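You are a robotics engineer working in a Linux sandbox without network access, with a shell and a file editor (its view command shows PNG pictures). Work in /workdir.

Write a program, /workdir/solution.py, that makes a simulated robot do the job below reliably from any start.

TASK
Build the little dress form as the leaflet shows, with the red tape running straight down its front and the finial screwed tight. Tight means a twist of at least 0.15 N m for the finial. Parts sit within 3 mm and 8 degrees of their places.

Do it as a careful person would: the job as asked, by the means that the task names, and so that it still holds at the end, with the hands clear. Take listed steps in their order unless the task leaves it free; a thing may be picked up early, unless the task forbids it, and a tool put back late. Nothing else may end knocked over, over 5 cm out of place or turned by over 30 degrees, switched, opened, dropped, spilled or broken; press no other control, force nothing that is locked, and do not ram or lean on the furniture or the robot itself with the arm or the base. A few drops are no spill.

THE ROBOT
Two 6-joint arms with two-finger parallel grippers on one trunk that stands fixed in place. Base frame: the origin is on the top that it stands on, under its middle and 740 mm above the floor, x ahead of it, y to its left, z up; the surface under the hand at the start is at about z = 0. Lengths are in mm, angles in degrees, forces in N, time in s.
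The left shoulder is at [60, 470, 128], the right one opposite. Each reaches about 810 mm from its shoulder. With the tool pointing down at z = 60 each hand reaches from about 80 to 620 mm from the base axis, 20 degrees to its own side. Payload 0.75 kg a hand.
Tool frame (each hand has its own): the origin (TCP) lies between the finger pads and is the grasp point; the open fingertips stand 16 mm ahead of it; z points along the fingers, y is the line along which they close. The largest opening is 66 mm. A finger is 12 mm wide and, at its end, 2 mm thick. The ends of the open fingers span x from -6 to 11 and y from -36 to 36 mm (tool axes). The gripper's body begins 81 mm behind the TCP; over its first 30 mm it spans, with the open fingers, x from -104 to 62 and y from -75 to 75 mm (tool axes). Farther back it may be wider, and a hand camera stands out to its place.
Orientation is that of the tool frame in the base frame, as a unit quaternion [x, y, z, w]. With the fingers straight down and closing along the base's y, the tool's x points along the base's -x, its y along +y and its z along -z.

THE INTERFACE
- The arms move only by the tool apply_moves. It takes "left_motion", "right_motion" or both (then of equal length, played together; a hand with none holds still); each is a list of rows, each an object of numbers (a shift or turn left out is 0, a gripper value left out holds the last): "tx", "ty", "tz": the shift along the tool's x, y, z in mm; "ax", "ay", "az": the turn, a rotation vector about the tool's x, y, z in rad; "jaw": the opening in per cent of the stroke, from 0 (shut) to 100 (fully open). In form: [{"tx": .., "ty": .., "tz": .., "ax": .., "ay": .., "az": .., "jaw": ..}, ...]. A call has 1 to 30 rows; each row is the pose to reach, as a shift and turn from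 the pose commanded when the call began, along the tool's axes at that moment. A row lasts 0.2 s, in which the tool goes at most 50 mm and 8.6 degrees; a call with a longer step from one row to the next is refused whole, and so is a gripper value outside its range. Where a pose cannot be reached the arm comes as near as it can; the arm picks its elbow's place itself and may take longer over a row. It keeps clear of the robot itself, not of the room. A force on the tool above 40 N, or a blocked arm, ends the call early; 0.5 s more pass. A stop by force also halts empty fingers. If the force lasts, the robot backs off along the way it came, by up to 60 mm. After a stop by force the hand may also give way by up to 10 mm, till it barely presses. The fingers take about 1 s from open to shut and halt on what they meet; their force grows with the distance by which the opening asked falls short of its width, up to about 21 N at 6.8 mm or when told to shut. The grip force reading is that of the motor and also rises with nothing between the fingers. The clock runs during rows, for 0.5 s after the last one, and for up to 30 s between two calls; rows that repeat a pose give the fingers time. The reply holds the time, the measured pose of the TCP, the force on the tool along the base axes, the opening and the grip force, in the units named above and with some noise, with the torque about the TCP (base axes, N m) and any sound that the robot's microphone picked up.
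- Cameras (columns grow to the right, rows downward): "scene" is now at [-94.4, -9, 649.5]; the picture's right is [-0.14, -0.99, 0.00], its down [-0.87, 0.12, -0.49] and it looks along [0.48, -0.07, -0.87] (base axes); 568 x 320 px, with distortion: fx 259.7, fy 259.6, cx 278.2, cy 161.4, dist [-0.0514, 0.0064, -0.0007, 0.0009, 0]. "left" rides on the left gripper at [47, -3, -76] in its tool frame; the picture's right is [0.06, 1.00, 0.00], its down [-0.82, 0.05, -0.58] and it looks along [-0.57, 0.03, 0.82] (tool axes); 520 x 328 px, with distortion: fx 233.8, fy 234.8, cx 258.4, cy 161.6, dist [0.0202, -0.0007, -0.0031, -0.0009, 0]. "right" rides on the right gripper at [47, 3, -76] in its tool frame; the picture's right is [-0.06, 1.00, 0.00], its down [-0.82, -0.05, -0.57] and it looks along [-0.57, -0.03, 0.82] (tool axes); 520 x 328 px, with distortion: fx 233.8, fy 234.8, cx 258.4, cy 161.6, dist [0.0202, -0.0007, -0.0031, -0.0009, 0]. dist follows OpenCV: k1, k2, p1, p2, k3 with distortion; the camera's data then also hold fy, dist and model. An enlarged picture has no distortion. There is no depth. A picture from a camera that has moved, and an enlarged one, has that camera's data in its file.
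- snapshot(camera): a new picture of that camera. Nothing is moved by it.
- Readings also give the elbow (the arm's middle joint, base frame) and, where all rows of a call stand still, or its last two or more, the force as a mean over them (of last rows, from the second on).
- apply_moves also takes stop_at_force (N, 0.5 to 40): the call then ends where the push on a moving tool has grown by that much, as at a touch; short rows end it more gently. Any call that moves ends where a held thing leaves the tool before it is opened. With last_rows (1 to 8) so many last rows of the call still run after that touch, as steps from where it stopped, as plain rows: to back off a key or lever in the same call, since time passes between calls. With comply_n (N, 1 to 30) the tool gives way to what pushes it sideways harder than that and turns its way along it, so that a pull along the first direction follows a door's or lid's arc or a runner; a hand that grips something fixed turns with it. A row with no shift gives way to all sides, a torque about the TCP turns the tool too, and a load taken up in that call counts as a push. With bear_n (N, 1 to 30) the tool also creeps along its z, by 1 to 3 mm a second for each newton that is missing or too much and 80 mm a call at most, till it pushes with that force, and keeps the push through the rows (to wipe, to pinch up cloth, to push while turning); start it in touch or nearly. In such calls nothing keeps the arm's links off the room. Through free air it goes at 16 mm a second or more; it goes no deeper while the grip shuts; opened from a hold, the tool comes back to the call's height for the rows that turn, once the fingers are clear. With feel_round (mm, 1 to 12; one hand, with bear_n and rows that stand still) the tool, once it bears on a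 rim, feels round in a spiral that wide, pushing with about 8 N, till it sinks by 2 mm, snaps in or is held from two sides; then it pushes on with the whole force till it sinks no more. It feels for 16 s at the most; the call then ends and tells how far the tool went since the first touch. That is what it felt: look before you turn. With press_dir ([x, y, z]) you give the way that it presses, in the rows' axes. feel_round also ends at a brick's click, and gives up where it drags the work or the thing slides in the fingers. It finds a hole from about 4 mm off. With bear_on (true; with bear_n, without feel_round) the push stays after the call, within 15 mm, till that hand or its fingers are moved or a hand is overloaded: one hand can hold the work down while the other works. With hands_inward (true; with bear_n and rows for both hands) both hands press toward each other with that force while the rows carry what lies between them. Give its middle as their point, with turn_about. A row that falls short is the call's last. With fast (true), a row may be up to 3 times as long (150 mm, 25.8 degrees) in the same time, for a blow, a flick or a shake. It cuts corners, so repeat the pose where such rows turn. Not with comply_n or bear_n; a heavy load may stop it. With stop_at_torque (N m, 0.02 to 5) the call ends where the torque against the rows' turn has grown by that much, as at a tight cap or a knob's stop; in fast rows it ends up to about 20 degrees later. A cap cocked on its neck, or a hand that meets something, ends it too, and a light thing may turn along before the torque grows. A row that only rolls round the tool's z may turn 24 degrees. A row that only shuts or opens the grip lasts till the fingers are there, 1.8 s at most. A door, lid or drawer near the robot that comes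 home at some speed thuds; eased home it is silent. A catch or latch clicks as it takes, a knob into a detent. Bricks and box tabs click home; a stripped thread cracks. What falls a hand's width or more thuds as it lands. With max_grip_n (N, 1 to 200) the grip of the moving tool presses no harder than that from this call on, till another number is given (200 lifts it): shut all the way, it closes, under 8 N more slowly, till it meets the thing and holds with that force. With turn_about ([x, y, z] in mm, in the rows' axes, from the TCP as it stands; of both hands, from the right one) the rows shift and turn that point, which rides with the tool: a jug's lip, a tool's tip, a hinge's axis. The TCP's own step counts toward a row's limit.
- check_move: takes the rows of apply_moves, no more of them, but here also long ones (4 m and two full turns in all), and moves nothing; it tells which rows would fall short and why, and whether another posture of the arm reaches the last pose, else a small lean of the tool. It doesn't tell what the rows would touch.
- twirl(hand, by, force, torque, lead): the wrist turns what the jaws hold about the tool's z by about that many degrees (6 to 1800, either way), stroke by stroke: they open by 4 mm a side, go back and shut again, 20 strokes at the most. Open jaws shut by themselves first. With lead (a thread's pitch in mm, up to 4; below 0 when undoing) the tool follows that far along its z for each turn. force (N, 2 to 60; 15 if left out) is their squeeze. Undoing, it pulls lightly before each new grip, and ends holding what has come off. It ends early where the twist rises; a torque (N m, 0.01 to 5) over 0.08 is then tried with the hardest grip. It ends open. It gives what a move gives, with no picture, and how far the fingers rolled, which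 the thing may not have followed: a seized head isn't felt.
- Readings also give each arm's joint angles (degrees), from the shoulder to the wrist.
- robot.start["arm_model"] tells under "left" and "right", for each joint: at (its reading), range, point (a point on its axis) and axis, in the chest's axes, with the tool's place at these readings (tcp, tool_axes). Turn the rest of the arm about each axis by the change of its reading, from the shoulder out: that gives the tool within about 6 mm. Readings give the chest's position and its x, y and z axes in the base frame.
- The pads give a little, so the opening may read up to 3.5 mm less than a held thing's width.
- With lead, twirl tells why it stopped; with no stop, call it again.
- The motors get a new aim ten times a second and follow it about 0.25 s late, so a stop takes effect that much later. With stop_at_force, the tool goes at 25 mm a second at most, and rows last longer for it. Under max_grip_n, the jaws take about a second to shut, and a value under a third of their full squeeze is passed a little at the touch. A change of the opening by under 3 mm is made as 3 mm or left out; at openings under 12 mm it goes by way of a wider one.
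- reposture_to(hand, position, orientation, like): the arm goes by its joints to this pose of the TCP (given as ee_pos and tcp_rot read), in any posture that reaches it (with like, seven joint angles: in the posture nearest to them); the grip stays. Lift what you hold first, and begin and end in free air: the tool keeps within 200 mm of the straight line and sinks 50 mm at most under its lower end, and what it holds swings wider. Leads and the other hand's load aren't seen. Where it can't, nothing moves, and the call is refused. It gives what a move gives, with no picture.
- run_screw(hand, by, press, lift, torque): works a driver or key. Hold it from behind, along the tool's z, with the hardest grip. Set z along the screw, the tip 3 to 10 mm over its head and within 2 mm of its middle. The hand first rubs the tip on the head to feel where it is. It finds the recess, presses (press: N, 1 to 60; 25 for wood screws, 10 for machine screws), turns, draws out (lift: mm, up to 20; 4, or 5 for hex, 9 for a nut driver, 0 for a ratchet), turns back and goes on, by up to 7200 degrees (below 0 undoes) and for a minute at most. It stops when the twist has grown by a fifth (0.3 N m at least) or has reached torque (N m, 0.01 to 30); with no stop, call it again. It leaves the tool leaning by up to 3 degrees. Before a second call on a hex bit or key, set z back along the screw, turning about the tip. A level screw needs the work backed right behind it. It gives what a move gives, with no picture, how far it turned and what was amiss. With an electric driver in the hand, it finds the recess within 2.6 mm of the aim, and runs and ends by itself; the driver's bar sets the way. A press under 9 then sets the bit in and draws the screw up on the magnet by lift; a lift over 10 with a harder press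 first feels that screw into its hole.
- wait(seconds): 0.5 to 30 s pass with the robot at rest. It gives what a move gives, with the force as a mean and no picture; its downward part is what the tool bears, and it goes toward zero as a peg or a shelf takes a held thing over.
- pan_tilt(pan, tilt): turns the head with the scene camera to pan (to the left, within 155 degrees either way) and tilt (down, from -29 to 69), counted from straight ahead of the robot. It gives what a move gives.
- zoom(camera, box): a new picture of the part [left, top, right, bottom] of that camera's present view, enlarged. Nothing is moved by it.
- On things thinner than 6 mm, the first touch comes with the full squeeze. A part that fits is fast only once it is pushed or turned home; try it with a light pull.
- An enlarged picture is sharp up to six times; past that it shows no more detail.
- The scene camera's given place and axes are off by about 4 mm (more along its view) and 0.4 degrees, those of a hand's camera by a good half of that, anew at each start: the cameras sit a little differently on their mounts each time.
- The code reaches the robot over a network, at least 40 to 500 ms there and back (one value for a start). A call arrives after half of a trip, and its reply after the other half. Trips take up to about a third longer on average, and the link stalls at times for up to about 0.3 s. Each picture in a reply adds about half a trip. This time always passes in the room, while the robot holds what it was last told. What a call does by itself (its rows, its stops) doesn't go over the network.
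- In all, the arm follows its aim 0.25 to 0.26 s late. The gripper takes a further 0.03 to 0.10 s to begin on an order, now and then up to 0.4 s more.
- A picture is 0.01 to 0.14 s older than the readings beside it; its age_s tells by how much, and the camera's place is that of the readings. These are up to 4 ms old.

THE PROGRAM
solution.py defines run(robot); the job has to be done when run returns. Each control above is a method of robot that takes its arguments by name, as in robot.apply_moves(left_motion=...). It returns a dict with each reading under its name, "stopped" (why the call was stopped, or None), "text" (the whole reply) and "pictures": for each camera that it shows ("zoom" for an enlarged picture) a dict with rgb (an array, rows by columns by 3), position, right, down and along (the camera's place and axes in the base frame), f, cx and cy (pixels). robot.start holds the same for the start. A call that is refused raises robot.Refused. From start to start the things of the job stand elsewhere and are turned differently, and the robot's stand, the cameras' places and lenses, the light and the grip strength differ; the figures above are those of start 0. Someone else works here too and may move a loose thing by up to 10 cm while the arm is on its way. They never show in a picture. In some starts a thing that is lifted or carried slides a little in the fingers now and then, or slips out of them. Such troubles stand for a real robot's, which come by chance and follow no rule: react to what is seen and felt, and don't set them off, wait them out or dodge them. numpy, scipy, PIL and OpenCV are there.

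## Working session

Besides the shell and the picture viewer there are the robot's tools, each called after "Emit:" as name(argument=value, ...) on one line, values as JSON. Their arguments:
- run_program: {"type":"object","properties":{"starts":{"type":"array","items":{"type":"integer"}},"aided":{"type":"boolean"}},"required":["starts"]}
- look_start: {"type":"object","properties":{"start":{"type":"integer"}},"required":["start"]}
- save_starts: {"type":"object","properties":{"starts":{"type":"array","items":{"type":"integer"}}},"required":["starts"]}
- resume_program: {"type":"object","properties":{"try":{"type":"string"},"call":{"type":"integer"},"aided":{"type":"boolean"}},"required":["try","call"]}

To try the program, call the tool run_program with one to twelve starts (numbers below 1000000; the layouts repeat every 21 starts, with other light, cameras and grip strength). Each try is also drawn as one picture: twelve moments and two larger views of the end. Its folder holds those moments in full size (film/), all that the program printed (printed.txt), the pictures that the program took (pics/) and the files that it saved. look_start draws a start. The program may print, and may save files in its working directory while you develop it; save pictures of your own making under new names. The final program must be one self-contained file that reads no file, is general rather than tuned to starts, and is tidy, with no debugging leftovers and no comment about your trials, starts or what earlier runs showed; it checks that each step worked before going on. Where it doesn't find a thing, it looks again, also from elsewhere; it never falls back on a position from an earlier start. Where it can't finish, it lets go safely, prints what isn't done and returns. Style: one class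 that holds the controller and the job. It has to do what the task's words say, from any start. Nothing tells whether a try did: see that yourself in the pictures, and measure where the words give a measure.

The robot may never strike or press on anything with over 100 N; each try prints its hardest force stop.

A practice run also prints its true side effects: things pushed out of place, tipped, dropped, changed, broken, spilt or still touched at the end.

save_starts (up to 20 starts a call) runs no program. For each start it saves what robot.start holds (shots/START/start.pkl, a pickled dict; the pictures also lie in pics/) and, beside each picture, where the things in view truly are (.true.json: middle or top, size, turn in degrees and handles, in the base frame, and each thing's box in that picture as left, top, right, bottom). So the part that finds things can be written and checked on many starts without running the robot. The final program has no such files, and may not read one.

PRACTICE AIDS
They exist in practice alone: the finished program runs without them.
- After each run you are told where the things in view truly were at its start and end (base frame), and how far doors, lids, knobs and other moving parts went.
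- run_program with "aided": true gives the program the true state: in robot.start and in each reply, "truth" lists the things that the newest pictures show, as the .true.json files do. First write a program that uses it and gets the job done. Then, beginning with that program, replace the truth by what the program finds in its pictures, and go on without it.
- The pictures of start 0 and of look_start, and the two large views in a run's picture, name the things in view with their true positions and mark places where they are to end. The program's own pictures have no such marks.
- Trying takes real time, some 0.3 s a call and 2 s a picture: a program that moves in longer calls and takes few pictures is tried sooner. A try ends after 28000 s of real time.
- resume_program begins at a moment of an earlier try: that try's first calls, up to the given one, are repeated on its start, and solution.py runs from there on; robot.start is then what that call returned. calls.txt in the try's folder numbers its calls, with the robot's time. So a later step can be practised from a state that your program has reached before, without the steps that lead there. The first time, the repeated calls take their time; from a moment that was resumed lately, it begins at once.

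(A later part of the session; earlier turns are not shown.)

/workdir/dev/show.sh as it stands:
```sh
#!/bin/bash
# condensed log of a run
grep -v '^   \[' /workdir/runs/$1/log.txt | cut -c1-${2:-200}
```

```bash
cd /workdir/dev; ./show.sh 042_start2 150 | awk '/grip neck/{f=1} f' | grep -v identify | head -50; ./show.sh 042_start1 150 | tail -42 | grep -v '~~\|^    [a-z]'
```

```text
[300] grip neck right 1.5 66 0
[312] at [-0.4  0.3 -0.3  0.2  0.7  0.4]
[315] held [-0.7  0.2  0.8  0.2 -2.8  0.4] 24.6
[333] peck 0 -6.5 [ 0.1 -0.3 27.5 -0.1  0.1 -0. ] [3.0, 11.9, 7.4]
[344] down [ 0.6 -0.5 -0.6  0.1  0.7 -0. ] [3.2, 10.2, 8.6]
[350] set True [ 0.3 -0.3 -0.8  0.1  0.8 -0. ] [173.9 -50.4 256.8 150.7   0.8] ([180.0, -51.0, 256.0], -93.0, 0)
[350] grip cap left 4.2 66 30
[362] at [-0.4 -0.4 -0.6  0.3 -0.2  0.1]
[365] held [-0.2 -0.4 -0.9 -0.3 -1.4  0.2] 30.8
[380] peck 0 -0.6 [ 0.3  0.2 15.4 -0.4 -0.4  0. ] [1.6, -8.4, 2.9]
[393] peck 1 -2.8 [-0.3  0.4 13.2 -0.5 -0.5  0. ] [2.6, -11.0, 6.7]
[395] down [ 0.2 -0.1 13.  -1.3 -1.2  0. ] [1.8, -9.1, 10.0]
[401] TRACK cap left False [-0.  0. -0.  0.  0.  0.] v103
[401] set False [ 0.4  0.1 13.  -1.2 -1.2  0. ] [173.8 -50.3 284.1  75.9   1.9] ([177.0, -46.0, 281.0], 87.0, 57)
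[401] SETBACK the cap does not sit right
[412] TRACK cap scene False [ 0. -0.  0.  0.  0.  0.] v112
[452] grip cap left 3.3 66 20
[455] SETBACK the cap is not where it was
[468] TRACK cap scene False [0. 0. 0. 0. 0. 0.] v158
[597] SETBACK not found: cap
[742] SETBACK not found: cap
[898] SETBACK not found: cap
[1049] SETBACK not found: cap
[1049] Traceback (most recent call last):
  File "solution.py", line 1950, in run
    try: work(s)
         ~~~~^^^
  File "solution.py", line 1955, in work
    s.build()
    ~~~~~~~^^
  File "solution.py", line 1825, in build
    self.go_on()
    ~~~~~~~~~~^^
  File "solution.py", line 1833, in go_on
    self.survey(hands_first=len(self.failed_grips) % 3 == 2)
    ~~~~~~~~~~~^^^^^^^^^^^^^^^^^^^^^^^^^^^^^^^^^^^^^^^^^^^^^
  File "solution.py", line 1328, in survey
    raise Setback("not found: " + ", ".join(self.missing()))
<run_path>.Setback: not found: cap

[1049] time 996.8560032844543
  File "solution.py", line 1825, in build
  File "solution.py", line 1840, in go_on
  File "solution.py", line 1926, in advance
  File "solution.py", line 1788, in advance
  File "solution.py", line 1634, in set_on
  File "solution.py", line 1680, in sweep
  File "solution.py", line 1886, in run_joints
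  File "solution.py", line 1119, in run_joints
  File "solution.py", line 1883, in send
  File "solution.py", line 1087, in send
  File "solution.py", line 1867, in f
Refused: row 4 steps farther than a row can; nothing moved

[454] time 510.0579340457916
```

```bash
cd /workdir/dev; ls -la . src; wc -l src/*.py; cat mk.sh show.sh last.sh
```

```text
.:
total 1596
drwxr-xr-x 5 agent agent   4096 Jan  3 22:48 .
drwxr-xr-x 7 agent agent   4096 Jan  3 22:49 ..
-rw-r--r-- 1 agent agent   5519 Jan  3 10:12 base.py
-rw-r--r-- 1 agent agent   1175 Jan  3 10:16 c1.py
-rw-r--r-- 1 agent agent   6254 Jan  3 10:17 c2.py
-rw-r--r-- 1 agent agent   6298 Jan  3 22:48 dbg.py
-rw-r--r-- 1 agent agent    819 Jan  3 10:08 e1.py
-rw-r--r-- 1 agent agent     27 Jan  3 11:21 e10.py
-rw-r--r-- 1 agent agent    974 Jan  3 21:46 e11.py
-rw-r--r-- 1 agent agent    865 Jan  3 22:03 e12.py
-rw-r--r-- 1 agent agent   1051 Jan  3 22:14 e13.py
-rw-r--r-- 1 agent agent   1372 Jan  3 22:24 e14.py
-rw-r--r-- 1 agent agent   1738 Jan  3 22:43 e15.py
-rw-r--r-- 1 agent agent     27 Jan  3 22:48 e16.py
-rw-r--r-- 1 agent agent    960 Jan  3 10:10 e2.py
-rw-r--r-- 1 agent agent   2137 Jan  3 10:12 e3.py
-rw-r--r-- 1 agent agent   1648 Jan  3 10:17 e4.py
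-rw-r--r-- 1 agent agent   2017 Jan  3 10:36 e5.py
-rw-r--r-- 1 agent agent   1793 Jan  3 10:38 e6.py
-rw-r--r-- 1 agent agent   2826 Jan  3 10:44 e7.py
-rw-r--r-- 1 agent agent   1214 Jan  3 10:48 e8.py
-rw-r--r-- 1 agent agent   1031 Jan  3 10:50 e9.py
-rw-r--r-- 1 agent agent    704 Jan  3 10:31 f1.py
-rw-r--r-- 1 agent agent   2246 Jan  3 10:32 f2.py
-rw-r--r-- 1 agent agent   1695 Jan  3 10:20 k1.py
-rw-r--r-- 1 agent agent    749 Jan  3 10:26 k2.py
-rw-r--r-- 1 agent agent   1985 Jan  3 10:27 k3.py
-rw-r--r-- 1 agent agent 999115 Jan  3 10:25 kin.pkl
-rwxr-xr-x 1 agent agent    130 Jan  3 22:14 last.sh
-rw-r--r-- 1 agent agent    321 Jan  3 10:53 lib.py
-rw-r--r-- 1 agent agent    355 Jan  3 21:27 m1.py
-rw-r--r-- 1 agent agent    682 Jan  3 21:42 m10.py
-rw-r--r-- 1 agent agent    505 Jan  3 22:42 m11.py
-rw-r--r-- 1 agent agent   1251 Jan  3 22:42 m12.py
-rw-r--r-- 1 agent agent   1470 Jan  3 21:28 m2.py
-rw-r--r-- 1 agent agent    325 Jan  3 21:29 m3.py
-rw-r--r-- 1 agent agent    293 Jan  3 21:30 m4.py
-rw-r--r-- 1 agent agent    603 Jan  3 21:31 m5.py
-rw-r--r-- 1 agent agent    328 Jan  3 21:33 m6.py
-rw-r--r-- 1 agent agent    451 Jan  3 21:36 m7.py
-rw-r--r-- 1 agent agent    433 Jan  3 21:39 m8.py
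-rw-r--r-- 1 agent agent   2191 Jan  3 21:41 m9.py
-rwxr-xr-x 1 agent agent    133 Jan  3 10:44 mk.sh
-rw-r--r-- 1 agent agent    612 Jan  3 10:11 mont.py
-rw-r--r-- 1 agent agent   5903 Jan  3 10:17 params.pkl
-rw-r--r-- 1 agent agent    965 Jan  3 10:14 r1.py
-rw-r--r-- 1 agent agent   1120 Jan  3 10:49 s1.py
-rw-r--r-- 1 agent agent   1676 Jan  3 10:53 s2.py
-rw-r--r-- 1 agent agent   1863 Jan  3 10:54 s3.py
-rw-r--r-- 1 agent agent    657 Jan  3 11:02 s4.py
-rw-r--r-- 1 agent agent   4363 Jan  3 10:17 shapes2.pkl
-rwxr-xr-x 1 agent agent     99 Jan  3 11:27 show.sh
-rw-r--r-- 1 agent agent   2130 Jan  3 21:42 smoke.py
drwxr-xr-x 2 agent agent   4096 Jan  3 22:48 src
drwxr-xr-x 2 agent agent   4096 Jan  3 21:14 src_old1
drwxr-xr-x 2 agent agent   4096 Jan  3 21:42 src_old2
-rw-r--r-- 1 agent agent 366341 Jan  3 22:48 st.py
-rw-r--r-- 1 agent agent    256 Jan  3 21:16 state.py
-rw-r--r-- 1 agent agent    377 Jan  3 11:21 t1.py
-rw-r--r-- 1 agent agent   9267 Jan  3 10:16 vis0.py

src:
total 116
drwxr-xr-x 2 agent agent  4096 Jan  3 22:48 .
drwxr-xr-x 5 agent agent  4096 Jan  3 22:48 ..
-rw-r--r-- 1 agent agent  5236 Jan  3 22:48 a_geom.py
-rw-r--r-- 1 agent agent  3600 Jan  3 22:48 b_shapes.py
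-rw-r--r-- 1 agent agent 21942 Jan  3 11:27 c_vision.py
-rw-r--r-- 1 agent agent  4753 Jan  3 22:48 d_room.py
-rw-r--r-- 1 agent agent 22869 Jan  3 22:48 e_core.py
-rw-r--r-- 1 agent agent  9744 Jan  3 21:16 f_job.py
-rw-r--r-- 1 agent agent 14250 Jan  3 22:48 g_build.py
-rw-r--r-- 1 agent agent  6982 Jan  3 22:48 h_screw.py
-rw-r--r-- 1 agent agent  3590 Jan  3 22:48 i_steps.py
  151 src/a_geom.py
   55 src/b_shapes.py
  418 src/c_vision.py
  101 src/d_room.py
  461 src/e_core.py
  191 src/f_job.py
  269 src/g_build.py
  124 src/h_screw.py
   83 src/i_steps.py
 1853 total
#!/bin/bash
cd /workdir/dev; cat src/[a-y]_*.py "$@" > ../solution.py; python3 -m py_compile ../solution.py && rm -rf ../__pycache__
#!/bin/bash
# condensed log of a run
grep -v '^   \[' /workdir/runs/$1/log.txt | cut -c1-${2:-200}
#!/bin/bash
r=$(ls /workdir/runs | grep -v sim | tail -1); echo $r; grep -v '^   \[' /workdir/runs/$r/log.txt | cut -c1-${1:-200}
```

```bash
cd /workdir/dev; cat src/a_*.py src/b_*.py
```

```text
"""Builds the little dress form: foot, column, hem plate, body sections, neck, cap and finial.

Every part is found by fitting its outline to the pictures. One Kalman filter holds the places of
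the parts together with the errors of the arms and cameras, so that each look also calibrates the
robot. Lengths are in mm and angles in radians.
"""
from types import SimpleNamespace as Record

import cv2
import numpy as np
from scipy.sparse.csgraph import dijkstra

DEG = np.pi / 180
HANDS = ("left", "right")
inv = np.linalg.inv
norm = np.linalg.norm


# ------------------------------------------------------------------ poses
def pose(turn=None, place=(0, 0, 0)):
    T = np.eye(4)
    if turn is not None:
        T[:3, :3] = turn
    T[:3, 3] = place
    return T


def shift(x=0.0, y=0.0, z=0.0):
    return pose(None, (x, y, z))


def spin(axis, angle):
    """Rotation matrices about the x, y or z axis (0, 1 or 2)."""
    i, j = (axis + 1) % 3, (axis + 2) % 3
    R = np.zeros(np.shape(angle) + (3, 3))
    R[..., axis, axis] = 1
    R[..., i, i] = R[..., j, j] = np.cos(angle)
    R[..., j, i] = np.sin(angle)
    R[..., i, j] = -R[..., j, i]
    return R


def turn(axis, angle):
    return pose(spin(axis, angle))


def nudge(step):
    """The pose for a shift and a rotation vector."""
    return pose(cv2.Rodrigues(np.array(step[3:], float))[0], step[:3])


def step_of(T):
    return np.concatenate([T[:3, 3], cv2.Rodrigues(np.ascontiguousarray(T[:3, :3]))[0][:, 0]])


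def between(A, B):
    """The step from pose A to pose B, in A's axes."""
    return step_of(inv(A) @ B)


def carry(T, points):
    return points @ T[:3, :3].T + T[:3, 3]


def heading(T):
    return np.arctan2(T[1, 0], T[0, 0])


def wrap(angle):
    return (angle + np.pi) % (2 * np.pi) - np.pi


def spread(across, along, lean, roll):
    """Covariance of a pose: mm in x and y, mm in z, degrees about x and y, degrees about z."""
    return np.diag(np.square([across, across, along, lean * DEG, lean * DEG, roll * DEG]))


def quaternion_matrix(quaternion):
    x, y, z, w = np.array(quaternion) / norm(quaternion)
    K = np.array([[0, -z, y], [z, 0, -x], [-y, x, 0]])
    return np.eye(3) + 2 * w * K + 2 * K @ K


# ------------------------------------------------------------------ the arm
UPPER_ARM = np.array([59.55, 0.0, 300.0])
FOREARM = 300.0
WRIST_TO_TCP = 199.8
WRIST_FRICTION = 0.025
LOWEST = np.array([-168, -95, 26, -110, 15, -171]) * DEG
HIGHEST = np.array([168, 66, 165, 110, 121, 171]) * DEG
FINGERS_DOWN = turn(1, np.pi)


def links(shoulder, q):
    """Axes and origin of the upper arm, the forearm and the tool, for one or many postures."""
    waist = spin(2, q[..., 0])
    upper = waist @ spin(1, q[..., 1])
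    fore = waist @ spin(1, q[..., 1] + q[..., 2]) @ spin(2, q[..., 3])
    tool = fore @ spin(1, q[..., 4]) @ spin(2, q[..., 5])
    elbow = shoulder + upper @ UPPER_ARM
    tcp = elbow + FOREARM * fore[..., 2] + WRIST_TO_TCP * tool[..., 2]
    return (upper, shoulder + 0 * elbow), (fore, elbow), (tool, tcp)


def forward(shoulder, q):
    return pose(*links(shoulder, q)[2])


def backward(shoulder, T):
    """The elbow-up joint angles for a tool pose; out of reach, the arm comes out stretched."""
    x, y, z = T[:3, 3] - WRIST_TO_TCP * T[:3, 2] - shoulder
    upper, offset = norm(UPPER_ARM), np.arctan2(UPPER_ARM[0], UPPER_ARM[2])
    cosine = (x * x + y * y + z * z - upper ** 2 - FOREARM ** 2) / (2 * upper * FOREARM)
    bend = np.arccos(np.clip(cosine, -1, 1))
    lift = np.arctan2(np.hypot(x, y), z)
    lift -= np.arctan2(FOREARM * np.sin(bend), upper + FOREARM * np.cos(bend))
    waist = np.arctan2(y, x)
    M = (spin(2, waist) @ spin(1, lift + bend)).T @ T[:3, :3]
    return np.array([waist, lift - offset, bend + offset, np.arctan2(M[1, 2], M[0, 2]),
                     np.arccos(np.clip(M[2, 2], -1, 1)), np.arctan2(M[2, 1], -M[2, 0])])


def droop(q):
    """How far gravity draws each soft joint from its command."""
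    _, (fore, elbow), (tool, _) = links(np.zeros(3), q)
    upper, lower, hand = np.array([elbow / 300, fore[:, 2], tool[:, 2]]) @ spin(2, q[0])[:, 0]
    _, pitch, roll = np.cross(tool[:, 2], (0, 0, -1)) @ fore
    return np.array([0, upper + 0.77 * lower + 0.35 * hand, 0.38 * lower, 0.2 * roll, 0.14 * pitch, 0]) * DEG


def play(q):
    """How far a command has to pull at each joint before friction lets it follow."""
    return np.array([0.17, 0.45, 0.31, 0.17, 0.28, 0.23]) * DEG + 0.53 * abs(droop(q))


def paced(shoulder, run, pace):
    """Rows along a run of postures that start and end gently and go about pace mm at most."""
    axes, places = links(shoulder, run)[2]
    turns = norm(np.diff(axes, axis=0), axis=(1, 2)) / np.sqrt(2)
    lengths = np.maximum(norm(np.diff(places, axis=0), axis=1), turns * 350)
    gone = np.concatenate([[0], np.cumsum(lengths + 1e-6)])
    count = int(gone[-1] / pace) + 1
    speeds = np.concatenate([[0.3, 0.7], np.ones(count - 1), [0.6, 0.3, 0.1]]) if count > 1 else np.ones(1)
    marks = np.cumsum(speeds) / speeds.sum() * gone[-1]
    return np.array([np.interp(marks, gone, joint) for joint in run.T]).T


def within_limits(q, margin=0.0):
    return bool(np.all(q > LOWEST + margin) and np.all(q < HIGHEST - margin))


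# ------------------------------------------------------------------ the parts
# A profile lists rings from the bottom up: height, half length, half width, offset of the ring's
# middle along y, and the length over which its corner is rounded. The tape lies on the -y side.
def turned(*rings):
    return [(z, r, r, 0, cut) for z, r, cut in rings], 2.0


def tenon(z):
    return [(z, 9.9, 5.9, 0, 0), (z + 11, 9.9, 5.9, 0, 1)], 14.0


PROFILES = {
    "foot": [turned((0.9, 61.7, 0.5), (9.3, 61.6, 0.8), (11.9, 57.5, 0.5), (15.5, 54.5, 0.8),
                    (18.7, 25.6, 0.5), (22, 24, 0.8)), tenon(22)],
    "column": [turned((0, 16.9, 1), (14, 16.9, 1), (16.8, 11.4, 0.5), (25.6, 13.3, 4), (39.6, 10, 0.5),
                      (42.6, 15.9, 1), (52, 15.9, 1)), tenon(52)],
    "hem": [([(0, 43.7, 28.8, 0, 1), (16, 43.7, 28.8, 0, 1)], 2.0), tenon(16)],
    "hip": [([(0, 41, 26.7, 1.2, 0.8), (9.6, 41.8, 27.2, 1.4, 5), (19.2, 42, 27.3, 1.4, 5),
              (28.8, 40.9, 26.6, 1.2, 5), (38.4, 38.3, 25.2, 0.9, 5), (48, 35.3, 23.3, 0.4, 0.8)], 2.3),
            tenon(48)],
    "waist": [([(0, 35.2, 23.3, 0.4, 0.8), (8, 31.9, 21.7, 0.1, 4), (16, 29.6, 20.8, -0.2, 4),
                (24, 28.9, 20.7, -0.3, 4), (32, 29.7, 21.1, -0.5, 4), (40, 32, 21.6, -0.7, 0.8)], 2.3),
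              tenon(40)],
    "bust": [([(0, 32, 21.6, -0.6, 0.8), (7.6, 33.4, 23.4, -1.4, 4), (15.2, 34.8, 24.8, -2.1, 4),
               (22.8, 36.1, 25.5, -2.2, 4), (30.4, 37.3, 24.9, -1.5, 4), (38, 38.9, 23.6, -0.7, 0.8)], 2.3),
             tenon(38)],
    "shoulder": [([(0, 38.9, 23.5, -0.9, 0.8), (7, 41.8, 22.4, -0.3, 4), (13.8, 44.6, 20.6, -0.1, 4),
                   (17.7, 44.6, 19.3, 0.1, 4), (20.7, 43.1, 18.2, 0.3, 4), (23.7, 37.9, 16.9, 0.3, 4),
                   (26.6, 32.1, 15.9, 0.3, 4), (29.6, 23.6, 15.1, 0.1, 4), (32, 15, 13.5, 0, 4)], 2.3),
                 turned((32, 2.8, 0), (66, 2.8, 0.5))],
    "neck": [turned((0, 13, 0.8), (18, 13, 0.8)), turned((18, 3.6, 0), (18.05, 3.6, 0))],
    "cap": [turned((0, 15.9, 1.5), (9, 15.9, 2)), turned((9, 3.7, 0), (9.05, 3.7, 0))],
    "finial": [turned((0, 9.5, 0.3), (3.5, 9.5, 0.3), (4.5, 13.3, 1), (17.5, 13.3, 1), (24, 7.1, 1),
                      (26.5, 2.4, 0.5), (29, 0.8, 0.5))],
}
FINGER_PROFILE = [(-68, 26, 16, 14, 0), (-39, 20.5, 10.5, 8.5, 0), (19.5, 7, 3, 1, 0)], 12.0
PARTS = tuple(PROFILES)
TAPED = ("hip", "waist", "bust", "shoulder")
ROUND = ("neck", "cap", "finial")
TENONED = ("column", "hem", "hip", "waist", "bust")
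# How high on a part the fingertips take it, and how far over its seat it meets the tenon or rod.
GRIP_HEIGHT = {"column": 53.3, "hem": 17.3, "hip": 49.3, "waist": 41.3, "bust": 39.3, "shoulder": 36,
               "neck": 3.5, "cap": 1.5, "finial": 5}
BODY_GRIPS = {"column": (47, 26), "hem": (8,), "hip": (18,), "waist": (6,), "bust": (20,), "shoulder": (8,),
              "neck": (9,), "cap": (4.5,), "finial": (11,)}
ENTRY = {"column": 9.5, "hem": 9.5, "hip": 9.5, "waist": 9.5, "bust": 9.5, "shoulder": 9.5,
         "neck": 34, "cap": 16, "finial": 8}
# The thread's pitch, the jaws' opening on the finial, and the turn that starts it on the thread.
PITCH, FINIAL_GRIP, FIRST_STROKE = 1.0, 25.3, 75 * DEG
# Torques on the finial in N m: what the task asks, what leaves a margin, and where turning ends.
TIGHT, ENOUGH, AMPLE = 0.15, 0.18, 0.21
# How far a tenon turns in its mortise either way, and the torque per radian of the form beyond that.
SLACK, STACK_STIFFNESS = 2.55 * DEG, 1.25
DARK = ("foot", "column", "hem", "cap", "finial")
LEAFLET_WIDTH, LEAFLET_LENGTH, LEAFLET_LEAN = 420, 297, 27 * DEG
```

```bash
cd /workdir/dev; cat src/c_*.py src/d_*.py
```

```text
def loft(profile, power):
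    """Surface points and normals of a solid whose level sections are superellipses."""
    profile = np.array(profile, float)
    rings, cuts = profile[:, :4], profile[:, 4]
    sides = np.diff(rings, axis=0)
    lengths = np.concatenate([[99], np.hypot(sides[:, 0], sides[:, 1]), [99]])
    ways = np.vstack([[0, 1, 1, 0], sides / lengths[1:-1, None], [0, -1, -1, 0]])
    rows, slopes, creases = [], [], []
    for k, ring in enumerate(rings):
        cut = min(cuts[k], lengths[k] / 2, lengths[k + 1] / 2)
        before, after = ways[k], ways[k + 1]
        if k:
            rows += list(np.linspace(rows[-1], ring - cut * before, int(lengths[k] / 2.5) + 2)[1:-1])
            slopes += [before] * (len(rows) - len(slopes))
        if before[:2] @ after[:2] < np.cos(24 * DEG) and cuts[k] < 3:
            creases.append(len(rows) + 2)
        for t in np.linspace(0, 1, 5):
            rows.append(ring - cut * (1 - t) ** 2 * before + cut * t ** 2 * after)
            slopes.append((1 - t) * before + t * after)
    rows, slopes = np.array(rows), np.array(slopes)
    angle = np.linspace(0, 2 * np.pi, 96 if rings[:, 1].max() > 12 else 48, endpoint=False)
    radius = (abs(np.cos(angle)) ** power + abs(np.sin(angle)) ** power) ** (-1 / power)
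    u, v = radius * np.cos(angle), radius * np.sin(angle)
    du, dv = -np.sign(v) * abs(v) ** (power - 1), np.sign(u) * abs(u) ** (power - 1)

    def sweep(table):
        z, a, b, c = table.T[:, :, None]
        return np.stack([a * u, c + b * v, z + 0 * u], -1).reshape(-1, 3)

    points = sweep(rows)
    round_way = np.stack([rows[:, 1:2] * du, rows[:, 2:3] * dv, 0 * rows[:, :1] * u], -1).reshape(-1, 3)
    normals = np.cross(round_way, sweep(slopes))
    index = np.arange(len(points)).reshape(len(rows), -1)
    pairs = np.vstack([np.c_[index[:-1].ravel(), index[1:].ravel()],
                       np.c_[index[1:-1].ravel(), np.roll(index[1:-1], 1, 1).ravel()]])
    return Record(rows=rows, power=power, points=points, round_way=round_way, pairs=pairs,
                  normals=normals / norm(normals, axis=1, keepdims=True),
                  creases=index[creases].ravel(), low=points.min(0), high=points.max(0))


SOLIDS = {name: [loft(*profile) for profile in PROFILES[name]] for name in PARTS}
FINGER = loft(*FINGER_PROFILE)
BODY_HEIGHT = {name: PROFILES[name][0][0][-1][0] for name in PARTS}
FULL_HEIGHT = {name: SOLIDS[name][-1].high[2] for name in PARTS}


def inside(solid, points, margin):
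    """Which points lie deeper in the solid than the margin."""
    z = points[..., 2]
    a, b, c = (np.interp(z, solid.rows[:, 0], solid.rows[:, i]) for i in (1, 2, 3))
    u = abs(points[..., 0]) / np.maximum(a - margin, 0.01)
    v = abs(points[..., 1] - c) / np.maximum(b - margin, 0.01)
    level = (z > solid.low[2] + 0.6 * margin) & (z < solid.high[2] - 0.6 * margin)
    return level & (u ** solid.power + v ** solid.power < 1)


def hidden_by(solid, T, points):
    """Which points, in the camera's frame, the solid at pose T hides."""
    local, eye = carry(inv(T), points), inv(T)[:3, 3]
    ray = (eye - local) / norm(eye - local, axis=1, keepdims=True) + 1e-9
    walls = np.stack([(solid.low - local) / ray, (solid.high - local) / ray])
    near, far = np.maximum(walls.min(0).max(1), 0.8), walls.max(0).min(1)
    hit = far > near
    if hit.any():
        depth = near[hit, None] + (far - near)[hit, None] * np.linspace(0, 1, 24) ** 1.5
        hit[hit] = inside(solid, local[hit, None] + depth[..., None] * ray[hit, None], 0.4).any(1)
    return hit


# ------------------------------------------------------------------ pictures
def view_of(picture):
    """An undistorted picture with its lens."""
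    rgb, f, centre = picture["rgb"], picture["f"], np.array([picture["cx"], picture["cy"]])
    if picture.get("dist") is not None:
        lens = np.array([[f, 0, centre[0]], [0, picture.get("fy", f), centre[1]], [0, 0, 1]])
        plain = np.array([[f, 0, centre[0]], [0, f, centre[1]], [0, 0, 1]])
        maps = cv2.initUndistortRectifyMap(lens, np.array(picture["dist"], float), None, plain,
                                           rgb.shape[1::-1], cv2.CV_32FC1)
        rgb = cv2.remap(rgb, *maps, cv2.INTER_CUBIC, borderMode=cv2.BORDER_REPLICATE)
    return Record(rgb=rgb, image=cv2.GaussianBlur(rgb.astype(np.float32), (0, 0), 0.8), f=f,
                  centre=centre, size=np.array(rgb.shape[1::-1]), edge_maps={},
                  solids=[], balls=np.zeros((0, 4)))


def camera_pose(picture):
    U, _, V = np.linalg.svd(np.c_[picture["right"], picture["down"], picture["along"]])
    return pose(U @ V, picture["position"])


def pixels(view, points):
    return view.centre + view.f * points[..., :2] / np.maximum(points[..., 2:], 1)


def sample(image, places):
    places = places.astype(np.float32)
    return cv2.remap(image, places[..., 0], places[..., 1], cv2.INTER_LINEAR,
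                     borderMode=cv2.BORDER_REPLICATE)


def tones(colours):
    """Brightness and two hues, on scales where equal steps make equally clear edges."""
    r, g, b = np.moveaxis(np.log(colours + 12), -1, 0)
    return np.stack([(r + g + b) / 3, 4 * (r - g), 2 * (b - g)], -1)


def visible(view, name, T, points):
    """Which points of a part at pose T the camera sees, away from where it meets other parts."""
    points = carry(T, points)
    at = pixels(view, points)
    seen = (points[:, 2] > 20) & (at > 4).all(1) & (at < view.size - 5).all(1)
    for solid in SOLIDS[name]:
        seen[seen] = ~hidden_by(solid, T, points[seen])
    for owner, solid, place in view.solids:
        if owner != name and seen.any():
            seen[seen] = ~(hidden_by(solid, place, points[seen])
                           | inside(solid, carry(inv(place), points[seen]), -2.0))
    ray = points / norm(points, axis=1, keepdims=True)
    along = np.clip(ray @ view.balls[:, :3].T, 0, norm(points, axis=1, keepdims=True))
    miss = norm(along[..., None] * ray[:, None] - view.balls[:, :3], axis=2)
    return seen & (miss > view.balls[:, 3]).all(1)


def outline(view, name, T, gap=4):
    """The visible silhouette and creases of a part at pose T in the camera's frame."""
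    eye = inv(T)[:3, 3]
    rims, creases = [], []
    for solid in SOLIDS[name]:
        facing = ((eye - solid.points) * solid.normals).sum(1)
        i, j = solid.pairs[facing[solid.pairs].prod(1) < 0].T
        share = (facing[i] / (facing[i] - facing[j]))[:, None]
        both = np.c_[solid.points, solid.normals]
        rims.append(np.c_[both[i] * (1 - share) + both[j] * share, np.ones(len(i))])
        k = solid.creases[facing[solid.creases] > 0]
        across = np.cross(solid.round_way[k], eye - solid.points[k])
        creases.append(np.c_[solid.points[k], across, np.zeros(len(k))])
    edges = np.vstack(rims + creases)
    edges = edges[visible(view, name, T, edges[:, :3])]
    at = pixels(view, carry(T, edges[:, :3]))
    rim = edges[:, 6] > 0
    apart = rim | (norm(at[:, None] - at[rim], axis=2).min(1, initial=99) > 3)
    keep = np.flatnonzero(apart)[np.unique((at[apart] // gap) @ [1, 4096], return_index=True)[1]]
    points, normals, at = edges[keep, :3], edges[keep, 3:6], at[keep]
    across = (normals @ T[:3, :3].T)[:, :2]
    length = norm(across, axis=1, keepdims=True) + 1e-9
    scale = view.f / carry(T, points)[:, 2]
    slope = normals * scale[:, None] / length
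    return Record(points=points, at=at, across=across / length, rim=rim[keep], scale=scale,
                  jacobian=np.c_[slope, np.cross(points, slope)])


def find_edges(view, edges, reach):
    """For each outline point, the offset and strength of the best edge across it."""
    steps = np.arange(-np.ceil(reach) - 2, np.ceil(reach) + 3)
    line = edges.at[:, None] + steps[:, None] * edges.across[:, None]
    along = (edges.across[:, ::-1] * [1, -1])[:, None]
    colours = sum(sample(view.image, line + k * along) for k in (-1.5, 0, 1.5)) / 3
    shades = tones(colours)
    strength = norm(shades[:, 3:-1] - shades[:, 1:-3], axis=2)
    rise = norm(colours[:, 2:] - colours[:, :-2], axis=2)
    peak = (rise[:, 1:-1] >= rise[:, :-2]) & (rise[:, 1:-1] >= rise[:, 2:])
    score = peak * np.sqrt(np.minimum(strength, 0.6)) * np.exp(-0.75 * (steps[2:-2] / reach) ** 2)
    row, best = np.arange(len(score)), score.argmax(1)
    a, b, c = (rise[row, best + k] for k in range(3))
    offset = steps[2:-2][best] + np.clip(0.5 * (a - c) / np.minimum(a - 2 * b + c, -1e-3), -0.5, 0.5)
    return offset, strength[row, best] * peak[row, best]


def edge_map(view, blur):
    """Edge strength in eight directions."""
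    if blur not in view.edge_maps:
        shades = tones(cv2.GaussianBlur(view.image, (0, 0), blur))
        gx, gy = (cv2.Sobel(shades, -1, *order) * blur / 3 for order in ((1, 0), (0, 1)))
        steep = [norm(gx * np.cos(a) + gy * np.sin(a), axis=2) for a in np.arange(8) * np.pi / 8]
        view.edge_maps[blur] = np.clip(np.array(steep) - np.roll(steep, 4, axis=0), 0, 0.3)
    return view.edge_maps[blur]


def search(view, edges, T, doubt):
    """The pose within the doubt about T that lays the outline best on the picture's edges."""
    random = np.random.default_rng(0)
    root = np.linalg.cholesky(doubt + 1e-12 * np.eye(6))
    some = slice(None, None, max(1, len(edges.points) // 70))
    points = edges.points[some]
    way = np.round(np.arctan2(*edges.across[some].T[::-1]) * 8 / np.pi).astype(int) % 8
    best = np.zeros((1, 6))
    for count, width, blur, keep in ((2500, 1.4, 3.5, 25), (60, 0.3, 2, 6), (100, 0.12, 1.2, 1)):
        draws = np.repeat(best, count, axis=0)
        draws[1:] += width * random.standard_normal(draws[1:].shape)
        steps = draws @ root.T
        moved = points + steps[:, None, :3] + np.cross(steps[:, None, 3:], points)
        at = np.clip(np.round(pixels(view, carry(T, moved))).astype(int), 0, view.size - 1)
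        score = edge_map(view, blur)[way, at[..., 1], at[..., 0]].mean(1)
        best = draws[np.argsort(-score * np.exp(-0.006 * (draws ** 2).sum(1)))[:keep]]
    return T @ nudge(root @ best[0])


def fit_part(view, name, expected, doubt):
    """Fits a part's outline. Gives its pose, that pose's covariance and the share of edges found."""
    T, edges = expected, outline(view, name, expected)
    if len(edges.points) < 20:
        return None
    if ((edges.jacobian @ doubt) * edges.jacobian).sum(1).mean() > 2.0 ** 2:
        T = search(view, edges, T, doubt)
    prior = np.zeros((7, 7))
    prior[:6, :6] = inv(doubt + spread(0.3, 0.3, 0.3, 0.3))
    prior[6, 6] = 0.15 ** -2
    for reach in (5, 3.5, 2.5, 2.5):
        edges = outline(view, name, T)
        if len(edges.points) < 20:
            return None
        offset, strength = find_edges(view, edges, reach)
        # The seventh unknown is a swelling of the silhouette; neighbouring points err together.
        J = np.c_[edges.jacobian, edges.scale * edges.rim]
        noise = np.square(np.where(edges.rim, 0.15, 0.4) * edges.scale) + 0.25 ** 2
        trust = np.clip((strength - 0.04) / 0.12, 0, 1) * min(0.3, 25 / len(J)) / noise
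        step, drawn = np.zeros(7), np.append(between(expected, T), 0)
        for share in (1, 0.7, 0.5, 0.4):
            weight = trust / (1 + ((offset - J @ step) / (reach * share)) ** 2) ** 2
            information = J.T @ (weight[:, None] * J)
            step = np.linalg.solve(information + prior, J.T @ (weight * offset) - prior @ drawn)
        T = T @ nudge(step[:6])
    found = (abs(offset - J @ step) < np.maximum(1.0, 0.4 * edges.scale)) & (strength > 0.06)
    # The pictures' own verdict, with the pull of the expected pose taken out again.
    loose = prior.copy()
    loose[:6, :6] = inv(spread(20, 20, 20, 20))
    covariance = inv(information + loose)
    free = covariance @ (J.T @ (weight * offset) - information @ step)
    return Record(pose=T, measured=T @ nudge(free[:6]), covariance=covariance[:6, :6], edges=edges,
                  share=np.average(found, weights=np.where(edges.rim, 1, 0.3)), count=int(found.sum()))


# ------------------------------------------------------------------ finding things by their colour
def materials(view):
    """Masks of what each pixel shows, judged against the green of the table."""
    r, g, b = np.moveaxis(np.log(view.image + 4), -1, 0)
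    shades = np.stack([g, r - g, b - g], -1)
    greenness = shades[..., 1] + 0.5 * shades[..., 2]
    lit = (view.image[..., 1] > 50) & (shades[..., 1] < np.percentile(shades[..., 1], 40))
    table = lit & (greenness <= np.percentile(greenness[lit], 60)) if lit.any() else ~lit
    light, red, blue = np.moveaxis(shades - np.median(shades[table], axis=0), -1, 0)
    warm = (red > 0.115) & (red - 1.2 * blue > 0.14)
    other = ~warm & ((red > 0.115) | (red + blue > 0.14))
    return Record(light=light, red=red, warm=warm, iron=other & (light < -0.35),
                  paper=other & (light > -0.2), table=~warm & ~other, tape=red > 0.62)


def silhouette(view, name, T, shrink=1):
    mask = np.zeros(view.size[::-1] // shrink, np.uint8)
    for solid in SOLIDS[name]:
        rings = solid.points.reshape(len(solid.rows), -1, 3)[:, ::3]
        rings = np.concatenate([rings[:-1:3], rings[-1:]])
        at = np.clip(((pixels(view, carry(T, rings)) + 0.5) / shrink - 0.5) * 8, -3e4, 3e4).astype(np.int32)
        for k in range(len(at) - 1):
            cv2.fillConvexPoly(mask, cv2.convexHull(at[k:k + 2].reshape(-1, 2)), 1, shift=3)
    return mask


def grown(mask, by):
    by = 2 * int(round(by)) + 1
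    return cv2.dilate(mask.astype(np.uint8), cv2.getStructuringElement(cv2.MORPH_ELLIPSE, (by, by))) > 0


def on_level(view, camera, at, height):
    """Where the rays through pixels meet a level."""
    flat = (np.array(at, float) - view.centre) / view.f
    ray = np.concatenate([flat, np.ones_like(flat[..., :1])], -1) @ camera[:3, :3].T
    return camera[:3, 3] + ray * (height - camera[2, 3]) / np.minimum(ray[..., 2:], -1e-3)


def middle_of(name):
    return np.array([0, 0, BODY_HEIGHT[name] / 2])


def resting_poses(name):
    """The ways in which a part can lie on the table, upright first, each with its middle over the origin."""
    points = np.vstack([solid.points[::2] for solid in SOLIDS[name]]) - middle_of(name)
    k = np.arange(1500) + 0.5
    z = k / 750 - 1
    downs = np.c_[np.sqrt(1 - z * z) * np.cos(2.39996 * k), np.sqrt(1 - z * z) * np.sin(2.39996 * k), z]
    heights = (downs @ points.T).max(1)
    found = [np.array([0, 0, -1.0])]
    for i in np.argsort(heights):
        if heights[i] <= heights[downs @ downs[i] > np.cos(12 * DEG)].min():
            alike = [np.arccos(np.clip(down @ downs[i], -1, 1)) for down in found]
            if name in ROUND:
                alike = [abs(np.arccos(down[2]) - np.arccos(downs[i, 2])) for down in found]
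            if min(alike) > 25 * DEG and (downs[i, 2] < 0.99 or name in TENONED[1:]):
                found.append(downs[i])
    poses = []
    for down in found:
        T = turn(1, np.pi - np.arccos(down[2])) @ turn(2, -np.arctan2(down[1], down[0]))
        poses.append(shift(z=(points @ down).max()) @ T @ shift(*-middle_of(name)))
    return poses


RESTING = {name: resting_poses(name) for name in PARTS[1:]} | {"foot": [pose()]}


def match_part(view, camera, stuff, name, point, poses, known):
    """The poses among these, shifted near a point, whose silhouettes cover the part's colour best."""
    shrink, size = 3, tuple(view.size // 3)
    own = (stuff.warm | stuff.iron if name == "foot" else stuff.warm) & ~known
    own, hidden = (cv2.resize(mask[:size[1] * 3, :size[0] * 3].astype(np.float32), size,
                              interpolation=cv2.INTER_AREA) for mask in (own, known))
    scale = view.f / norm(point - camera[:3, 3]) / shrink
    slack = int(14 * scale) + 1
    covered, own = (np.pad(mask, slack) for mask in (own + 0.6 * hidden, own))
    found = []
    for T in poses:
        middle = carry(T, middle_of(name))
        at = pixels(view, carry(inv(camera), point))
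        T = shift(*on_level(view, camera, at, middle[2]) - middle) @ T
        inner = silhouette(view, name, inv(camera) @ T, shrink)
        band = grown(inner, 6 * scale) & (inner == 0)
        overlap = cv2.matchTemplate(covered, inner.astype(np.float32), cv2.TM_CCORR)
        overlap /= inner.sum() + 1 + cv2.matchTemplate(own, band.astype(np.float32), cv2.TM_CCORR)
        _, score, _, best = cv2.minMaxLoc(overlap)
        moved = on_level(view, camera, [at, at + shrink * (np.array(best) - slack)], middle[2])
        found.append((score, shift(*moved[1] - moved[0]) @ T))
    return sorted(found, key=lambda entry: -entry[0])


def likeness(view, stuff, name, fit, known):
    """How well a fitted part agrees with the picture in edges, area and shade: 0 to 1."""
    inner = silhouette(view, name, fit.pose) > 0
    own = stuff.warm | stuff.iron if name == "foot" else stuff.warm
    band = grown(inner, 6 * fit.edges.scale.mean()) & ~inner & ~known
    inner &= ~known
    if not inner.any():
        return 0.0
    overlap = (own & inner).sum() / (inner.sum() + (own & band).sum())
    around = grown(inner, 20 * fit.edges.scale.mean()) & stuff.table
    light = np.median(stuff.light[inner]) - (np.median(stuff.light[around]) if around.any() else 0)
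    shade = light < -0.2 if name in DARK else light > -0.35
    return overlap * fit.share * (1 if shade else 0.5)


def guesses(view, camera, stuff, name, point, rests, known):
    """Fits of a part that rests in one of these ways near a point, as (likeness, pose)."""
    matches = []
    for rest in rests:
        upright = rest[2, 2] > 0.999
        turns = np.arange(24 if not upright else 12 if name in TAPED + ("hem",) else 1) * 15 * DEG
        best = match_part(view, camera, stuff, name, point, [turn(2, a) @ rest for a in turns], known)
        if not upright:
            matches += [(score, T, spread(3, 3, 7, 10)) for score, T in best[:2]]
            continue
        turns = range(0, 180, 30) if name in PARTS[:2] else (0, 180) if name in TAPED else (0,)
        matches += [(best[0][0], best[0][1] @ turn(2, a * DEG), spread(2, 2, 0.5, 0.1 if name in ROUND else 10))
                    for a in turns]
    found = []
    for score, T, doubt in sorted(matches, key=lambda match: -match[0])[:8]:
        fit = fit_part(view, name, inv(camera) @ T, doubt) if score > 0.55 else None
        if fit:
            found.append((likeness(view, stuff, name, fit, known), camera @ fit.pose))
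    return found


def tape_sides(view, stuff, name, T):
    """The share of red along the middle of a section's front and of its back; None where unseen."""
    rows = SOLIDS[name][0].rows
    rows = rows[(rows[:, 0] > 3) & (rows[:, 0] < BODY_HEIGHT[name] - 3)]
    scale = view.f / T[2, 3]
    red = cv2.dilate(stuff.red, np.ones((int(2 * scale) * 2 + 1,) * 2))
    shares = []
    for side in (-1, 1):
        line = np.c_[0 * rows[:, 0], rows[:, 3] + side * rows[:, 2], rows[:, 0]]
        normal = np.gradient(line, axis=0) @ [[0, 0, 0], [0, 0, -side], [0, side, 0]]
        eye = inv(T)[:3, 3] - line
        facing = (normal * eye).sum(1) > 0.2 * norm(normal, axis=1) * norm(eye, axis=1)
        line = line[facing & visible(view, name, T, line)]
        at = pixels(view, carry(T, line))
        clear = len(line) > 4 and norm(at[0] - at[-1]) > 8 and 4 * scale * abs(np.cos(np.arctan2(*eye[0, :2]))) > 2.5
        shares.append(np.mean(sample(red, at[None]) > 0.5) if clear else None)
    return shares


def blobs(view, camera, stuff, known):
    """Places on the table where something of a part's colour lies."""
    count, labels, stats, centres = cv2.connectedComponentsWithStats((stuff.warm & ~known).astype(np.uint8))
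    found = []
    for k in range(1, count):
        point = on_level(view, camera, centres[k], 18)
        area = stats[k, cv2.CC_STAT_AREA] * (norm(point - camera[:3, 3]) / view.f) ** 2
        if 90 < area < 16000 and -200 < point[0] < 520 and abs(point[1]) < 560:
            ring = grown(labels == k, 4) & ~grown(labels == k, 1)
            if stuff.table[ring].mean() > 0.25 or (stuff.iron | known)[ring].mean() > 0.8:
                found.append((-stuff.table[ring].mean() - stuff.iron[ring].mean() / 2, point))
    return [point for _, point in sorted(found, key=lambda entry: entry[0])]


def find_leaflet(view, camera, stuff):
    """The pose of the leaflet's lower edge, with the print facing -y, or None."""
    up = np.array([0, np.sin(LEAFLET_LEAN), np.cos(LEAFLET_LEAN)])
    half, gap = LEAFLET_WIDTH / 2, 7
    pairs = [((x, 0, 0) + gap * up, (x, -gap, 0)) for x in np.linspace(20 - half, half - 20, 14)]
    pairs += [((side * (half - gap), 0, 0) + rise * up, (side * (half + gap), 0, 0) + rise * up)
              for side in (-1, 1) for rise in (12, 28, 44, 60)]
    bright = ((stuff.light > 0.05) & ~stuff.table).astype(np.float32)
    maps = [np.pad(cv2.GaussianBlur(mask, (0, 0), 1.0), 1) for mask in (bright, stuff.table.astype(np.float32))]
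    rim = np.argwhere(grown(stuff.table, 1) & cv2.morphologyEx(bright, cv2.MORPH_OPEN, np.ones((3, 3))).astype(bool))
    places = on_level(view, camera, rim[::3, ::-1], 0)
    tries = np.array([(x, y, a) for x, y, _ in places[abs(places).max(1) < 650] for a in np.arange(90) * 4 * DEG])
    if not len(tries):
        return None
    for _ in range(2):
        points = np.einsum("nij,pkj->npki", spin(2, tries[:, 2]), np.array(pairs))
        points[..., :2] += tries[:, None, None, :2]
        at = np.clip(np.round(pixels(view, carry(inv(camera), points))).astype(int) + 1, 0, view.size + 1)
        score = (maps[0][at[..., 0, 1], at[..., 0, 0]] * maps[1][at[..., 1, 1], at[..., 1, 0]])
        score = score[:, :14].mean(1) * (0.3 + 0.7 * score[:, 14:].mean(1))
        best = tries[score.argmax()]
        tries = best + np.random.default_rng(0).normal(0, (5, 5, 1.5 * DEG), (1500, 3))
    return shift(*best[:2]) @ turn(2, best[2]) if score.max() > 0.33 else None


# ------------------------------------------------------------------ room for the arm
# The arm is a set of balls (x, y, z, radius) on its links; obstacles are upright prisms with
# rounded corners (pose of the middle, half sizes of the flat core, corner radius, half height).
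UPPER_BALLS = np.array([(0, 0, 130, 36), (0, 0, 200, 36), (10, 0, 270, 42), (60, 0, 300, 45)], float)
FORE_BALLS = np.array([(0, 0, 60, 36), (0, 0, 115, 34), (0, 0, 170, 38), (0, 0, 220, 50),
                       (0, 0, 260, 50), (0, 0, 300, 44)], float)
HAND_BALLS = np.array([(0, 0, -158, 40), (0, 0, -118, 36), (0, 28, -93, 31), (0, -28, -93, 31),
                       (0, 55, -93, 31), (0, -55, -93, 31), (-48, 0, -115, 26), (-80, 0, -112, 34),
                       (47, 0, -86, 18)], float)
FINGER_BALLS = np.array([(3, 1, 11, 6), (3, 2, 2, 8), (3, 4, -10, 11), (3, 7, -28, 16),
                         (3, 12, -54, 23)], float)
TIP = np.array([2.9, 0, 16.5])
PAD = TIP - (0, 0, 4)
REACH_OF_ROOM = 660
HEAD_AXIS = -160
BODY_BALLS = len(UPPER_BALLS) + len(FORE_BALLS) + len(HAND_BALLS)


def prism(T, core, radius, half_height):
    return Record(into=inv(T), size=np.array([*core, radius, half_height], float))


def pillar(x, y, radius, height):
    return prism(shift(x, y, height / 2), (0, 0), radius, height / 2)


def part_prisms(name, T):
    found = []
    for solid in SOLIDS[name]:
        a, b, h = (solid.high - solid.low) / 2
        found.append(prism(T @ shift(*(solid.high + solid.low) / 2), (a - min(a, b), 0), b, h))
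    return found


def part_balls(name):
    """Balls that fill a carried part, in its own frame."""
    a, b, _ = SOLIDS[name][0].high
    radius = min(b, BODY_HEIGHT[name] / 2, 12)
    around = np.linspace(0, 2 * np.pi, 8, endpoint=False)
    return np.array([((a - radius) * np.cos(t), (b - radius) * np.sin(t), z, radius + 2)
                     for t in around for z in {radius, BODY_HEIGHT[name] - radius}])


def stand_prisms(shoulders):
    """The head's post and the arms' pedestals."""
    found = [pillar(0, 0, 52, 45), pillar(0, 0, 35, 100),
             prism(shift(-80, 0, 370) @ turn(1, -16.5 * DEG), (0, 0), 20, 300)]
    for x, y, _ in shoulders:
        found += [pillar(x, y, 125, 34), pillar(x, y, 105, 88),
                  prism(shift(x - 130, y, 40), (60, 35), 25, 40)]
    return found


def leaflet_prisms(T):
    sheet = T @ turn(0, -LEAFLET_LEAN) @ shift(z=LEAFLET_LENGTH / 2)
    half = LEAFLET_WIDTH / 2
    return [prism(sheet, (half, 0), 8, LEAFLET_LENGTH / 2), prism(T @ shift(0, 150, 130), (half, 40), 8, 130),
            prism(T @ shift(0, 90, 50), (half, 35), 8, 50)]


def gaps(balls, prisms):
    """Distance of each ball from the nearest prism."""
    into, size = np.array([p.into for p in prisms]), np.array([p.size for p in prisms])
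    local = abs(np.einsum("pij,...j->...pi", into[:, :3, :3], balls[..., :3]) + into[:, :3, 3])
    side = norm(np.maximum(local[..., :2] - size[:, :2], 0), axis=-1) - size[:, 2]
    top = local[..., 2] - size[:, 3]
    distance = np.hypot(np.maximum(side, 0), np.maximum(top, 0)) + np.minimum(np.maximum(side, top), 0)
    return distance.min(-1) - balls[..., 3]


def tool_turn(azimuth, lean):
    """Fingers down, the camera looking toward the azimuth, then leaning that way."""
    return turn(2, azimuth) @ turn(1, -lean) @ FINGERS_DOWN


def upright(T):
    return T[2, 2] > np.cos(20 * DEG)


def grips(name, standing):
    """Tool poses in a part's frame: from above by its tenon or rod, and if it lies, also by its body."""
    found, any_way = [], range(0, 360, 15)
    for azimuth in (0, 90, 180, 270) if name in TENONED else any_way:
        crosswise = name in TENONED and azimuth % 180 > 0
        width = 20 if crosswise else 2 * SOLIDS[name][name not in ROUND].high[1]
        for lean in range(-30, 31, 10) if standing else range(-50, 51, 10):
            tool = (shift(z=GRIP_HEIGHT[name] + 4.7 * abs(np.sin(lean * DEG)))
                    @ tool_turn(azimuth * DEG, lean * DEG) @ shift(*-TIP))
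            if standing or name in TAPED:
                found.append(Record(tool=tool, width=width, cost=abs(lean) / 10 + 2 * crosswise,
                                    kind=(azimuth * (name not in ROUND), lean)))
    for height in () if standing else BODY_GRIPS[name]:
        for azimuth in any_way if name in ROUND + ("column",) else (0, 180):
            for lean in range(-180, 180, 10):
                for depth in (2, 7):
                    tool = shift(z=height) @ tool_turn(azimuth * DEG, lean * DEG) @ shift(*(0, 0, depth) - TIP)
                    found.append(Record(tool=tool, width=2 * SOLIDS[name][0].high[1],
                                        cost=abs(lean) / 10 - depth / 7, kind=None))
    return found
```

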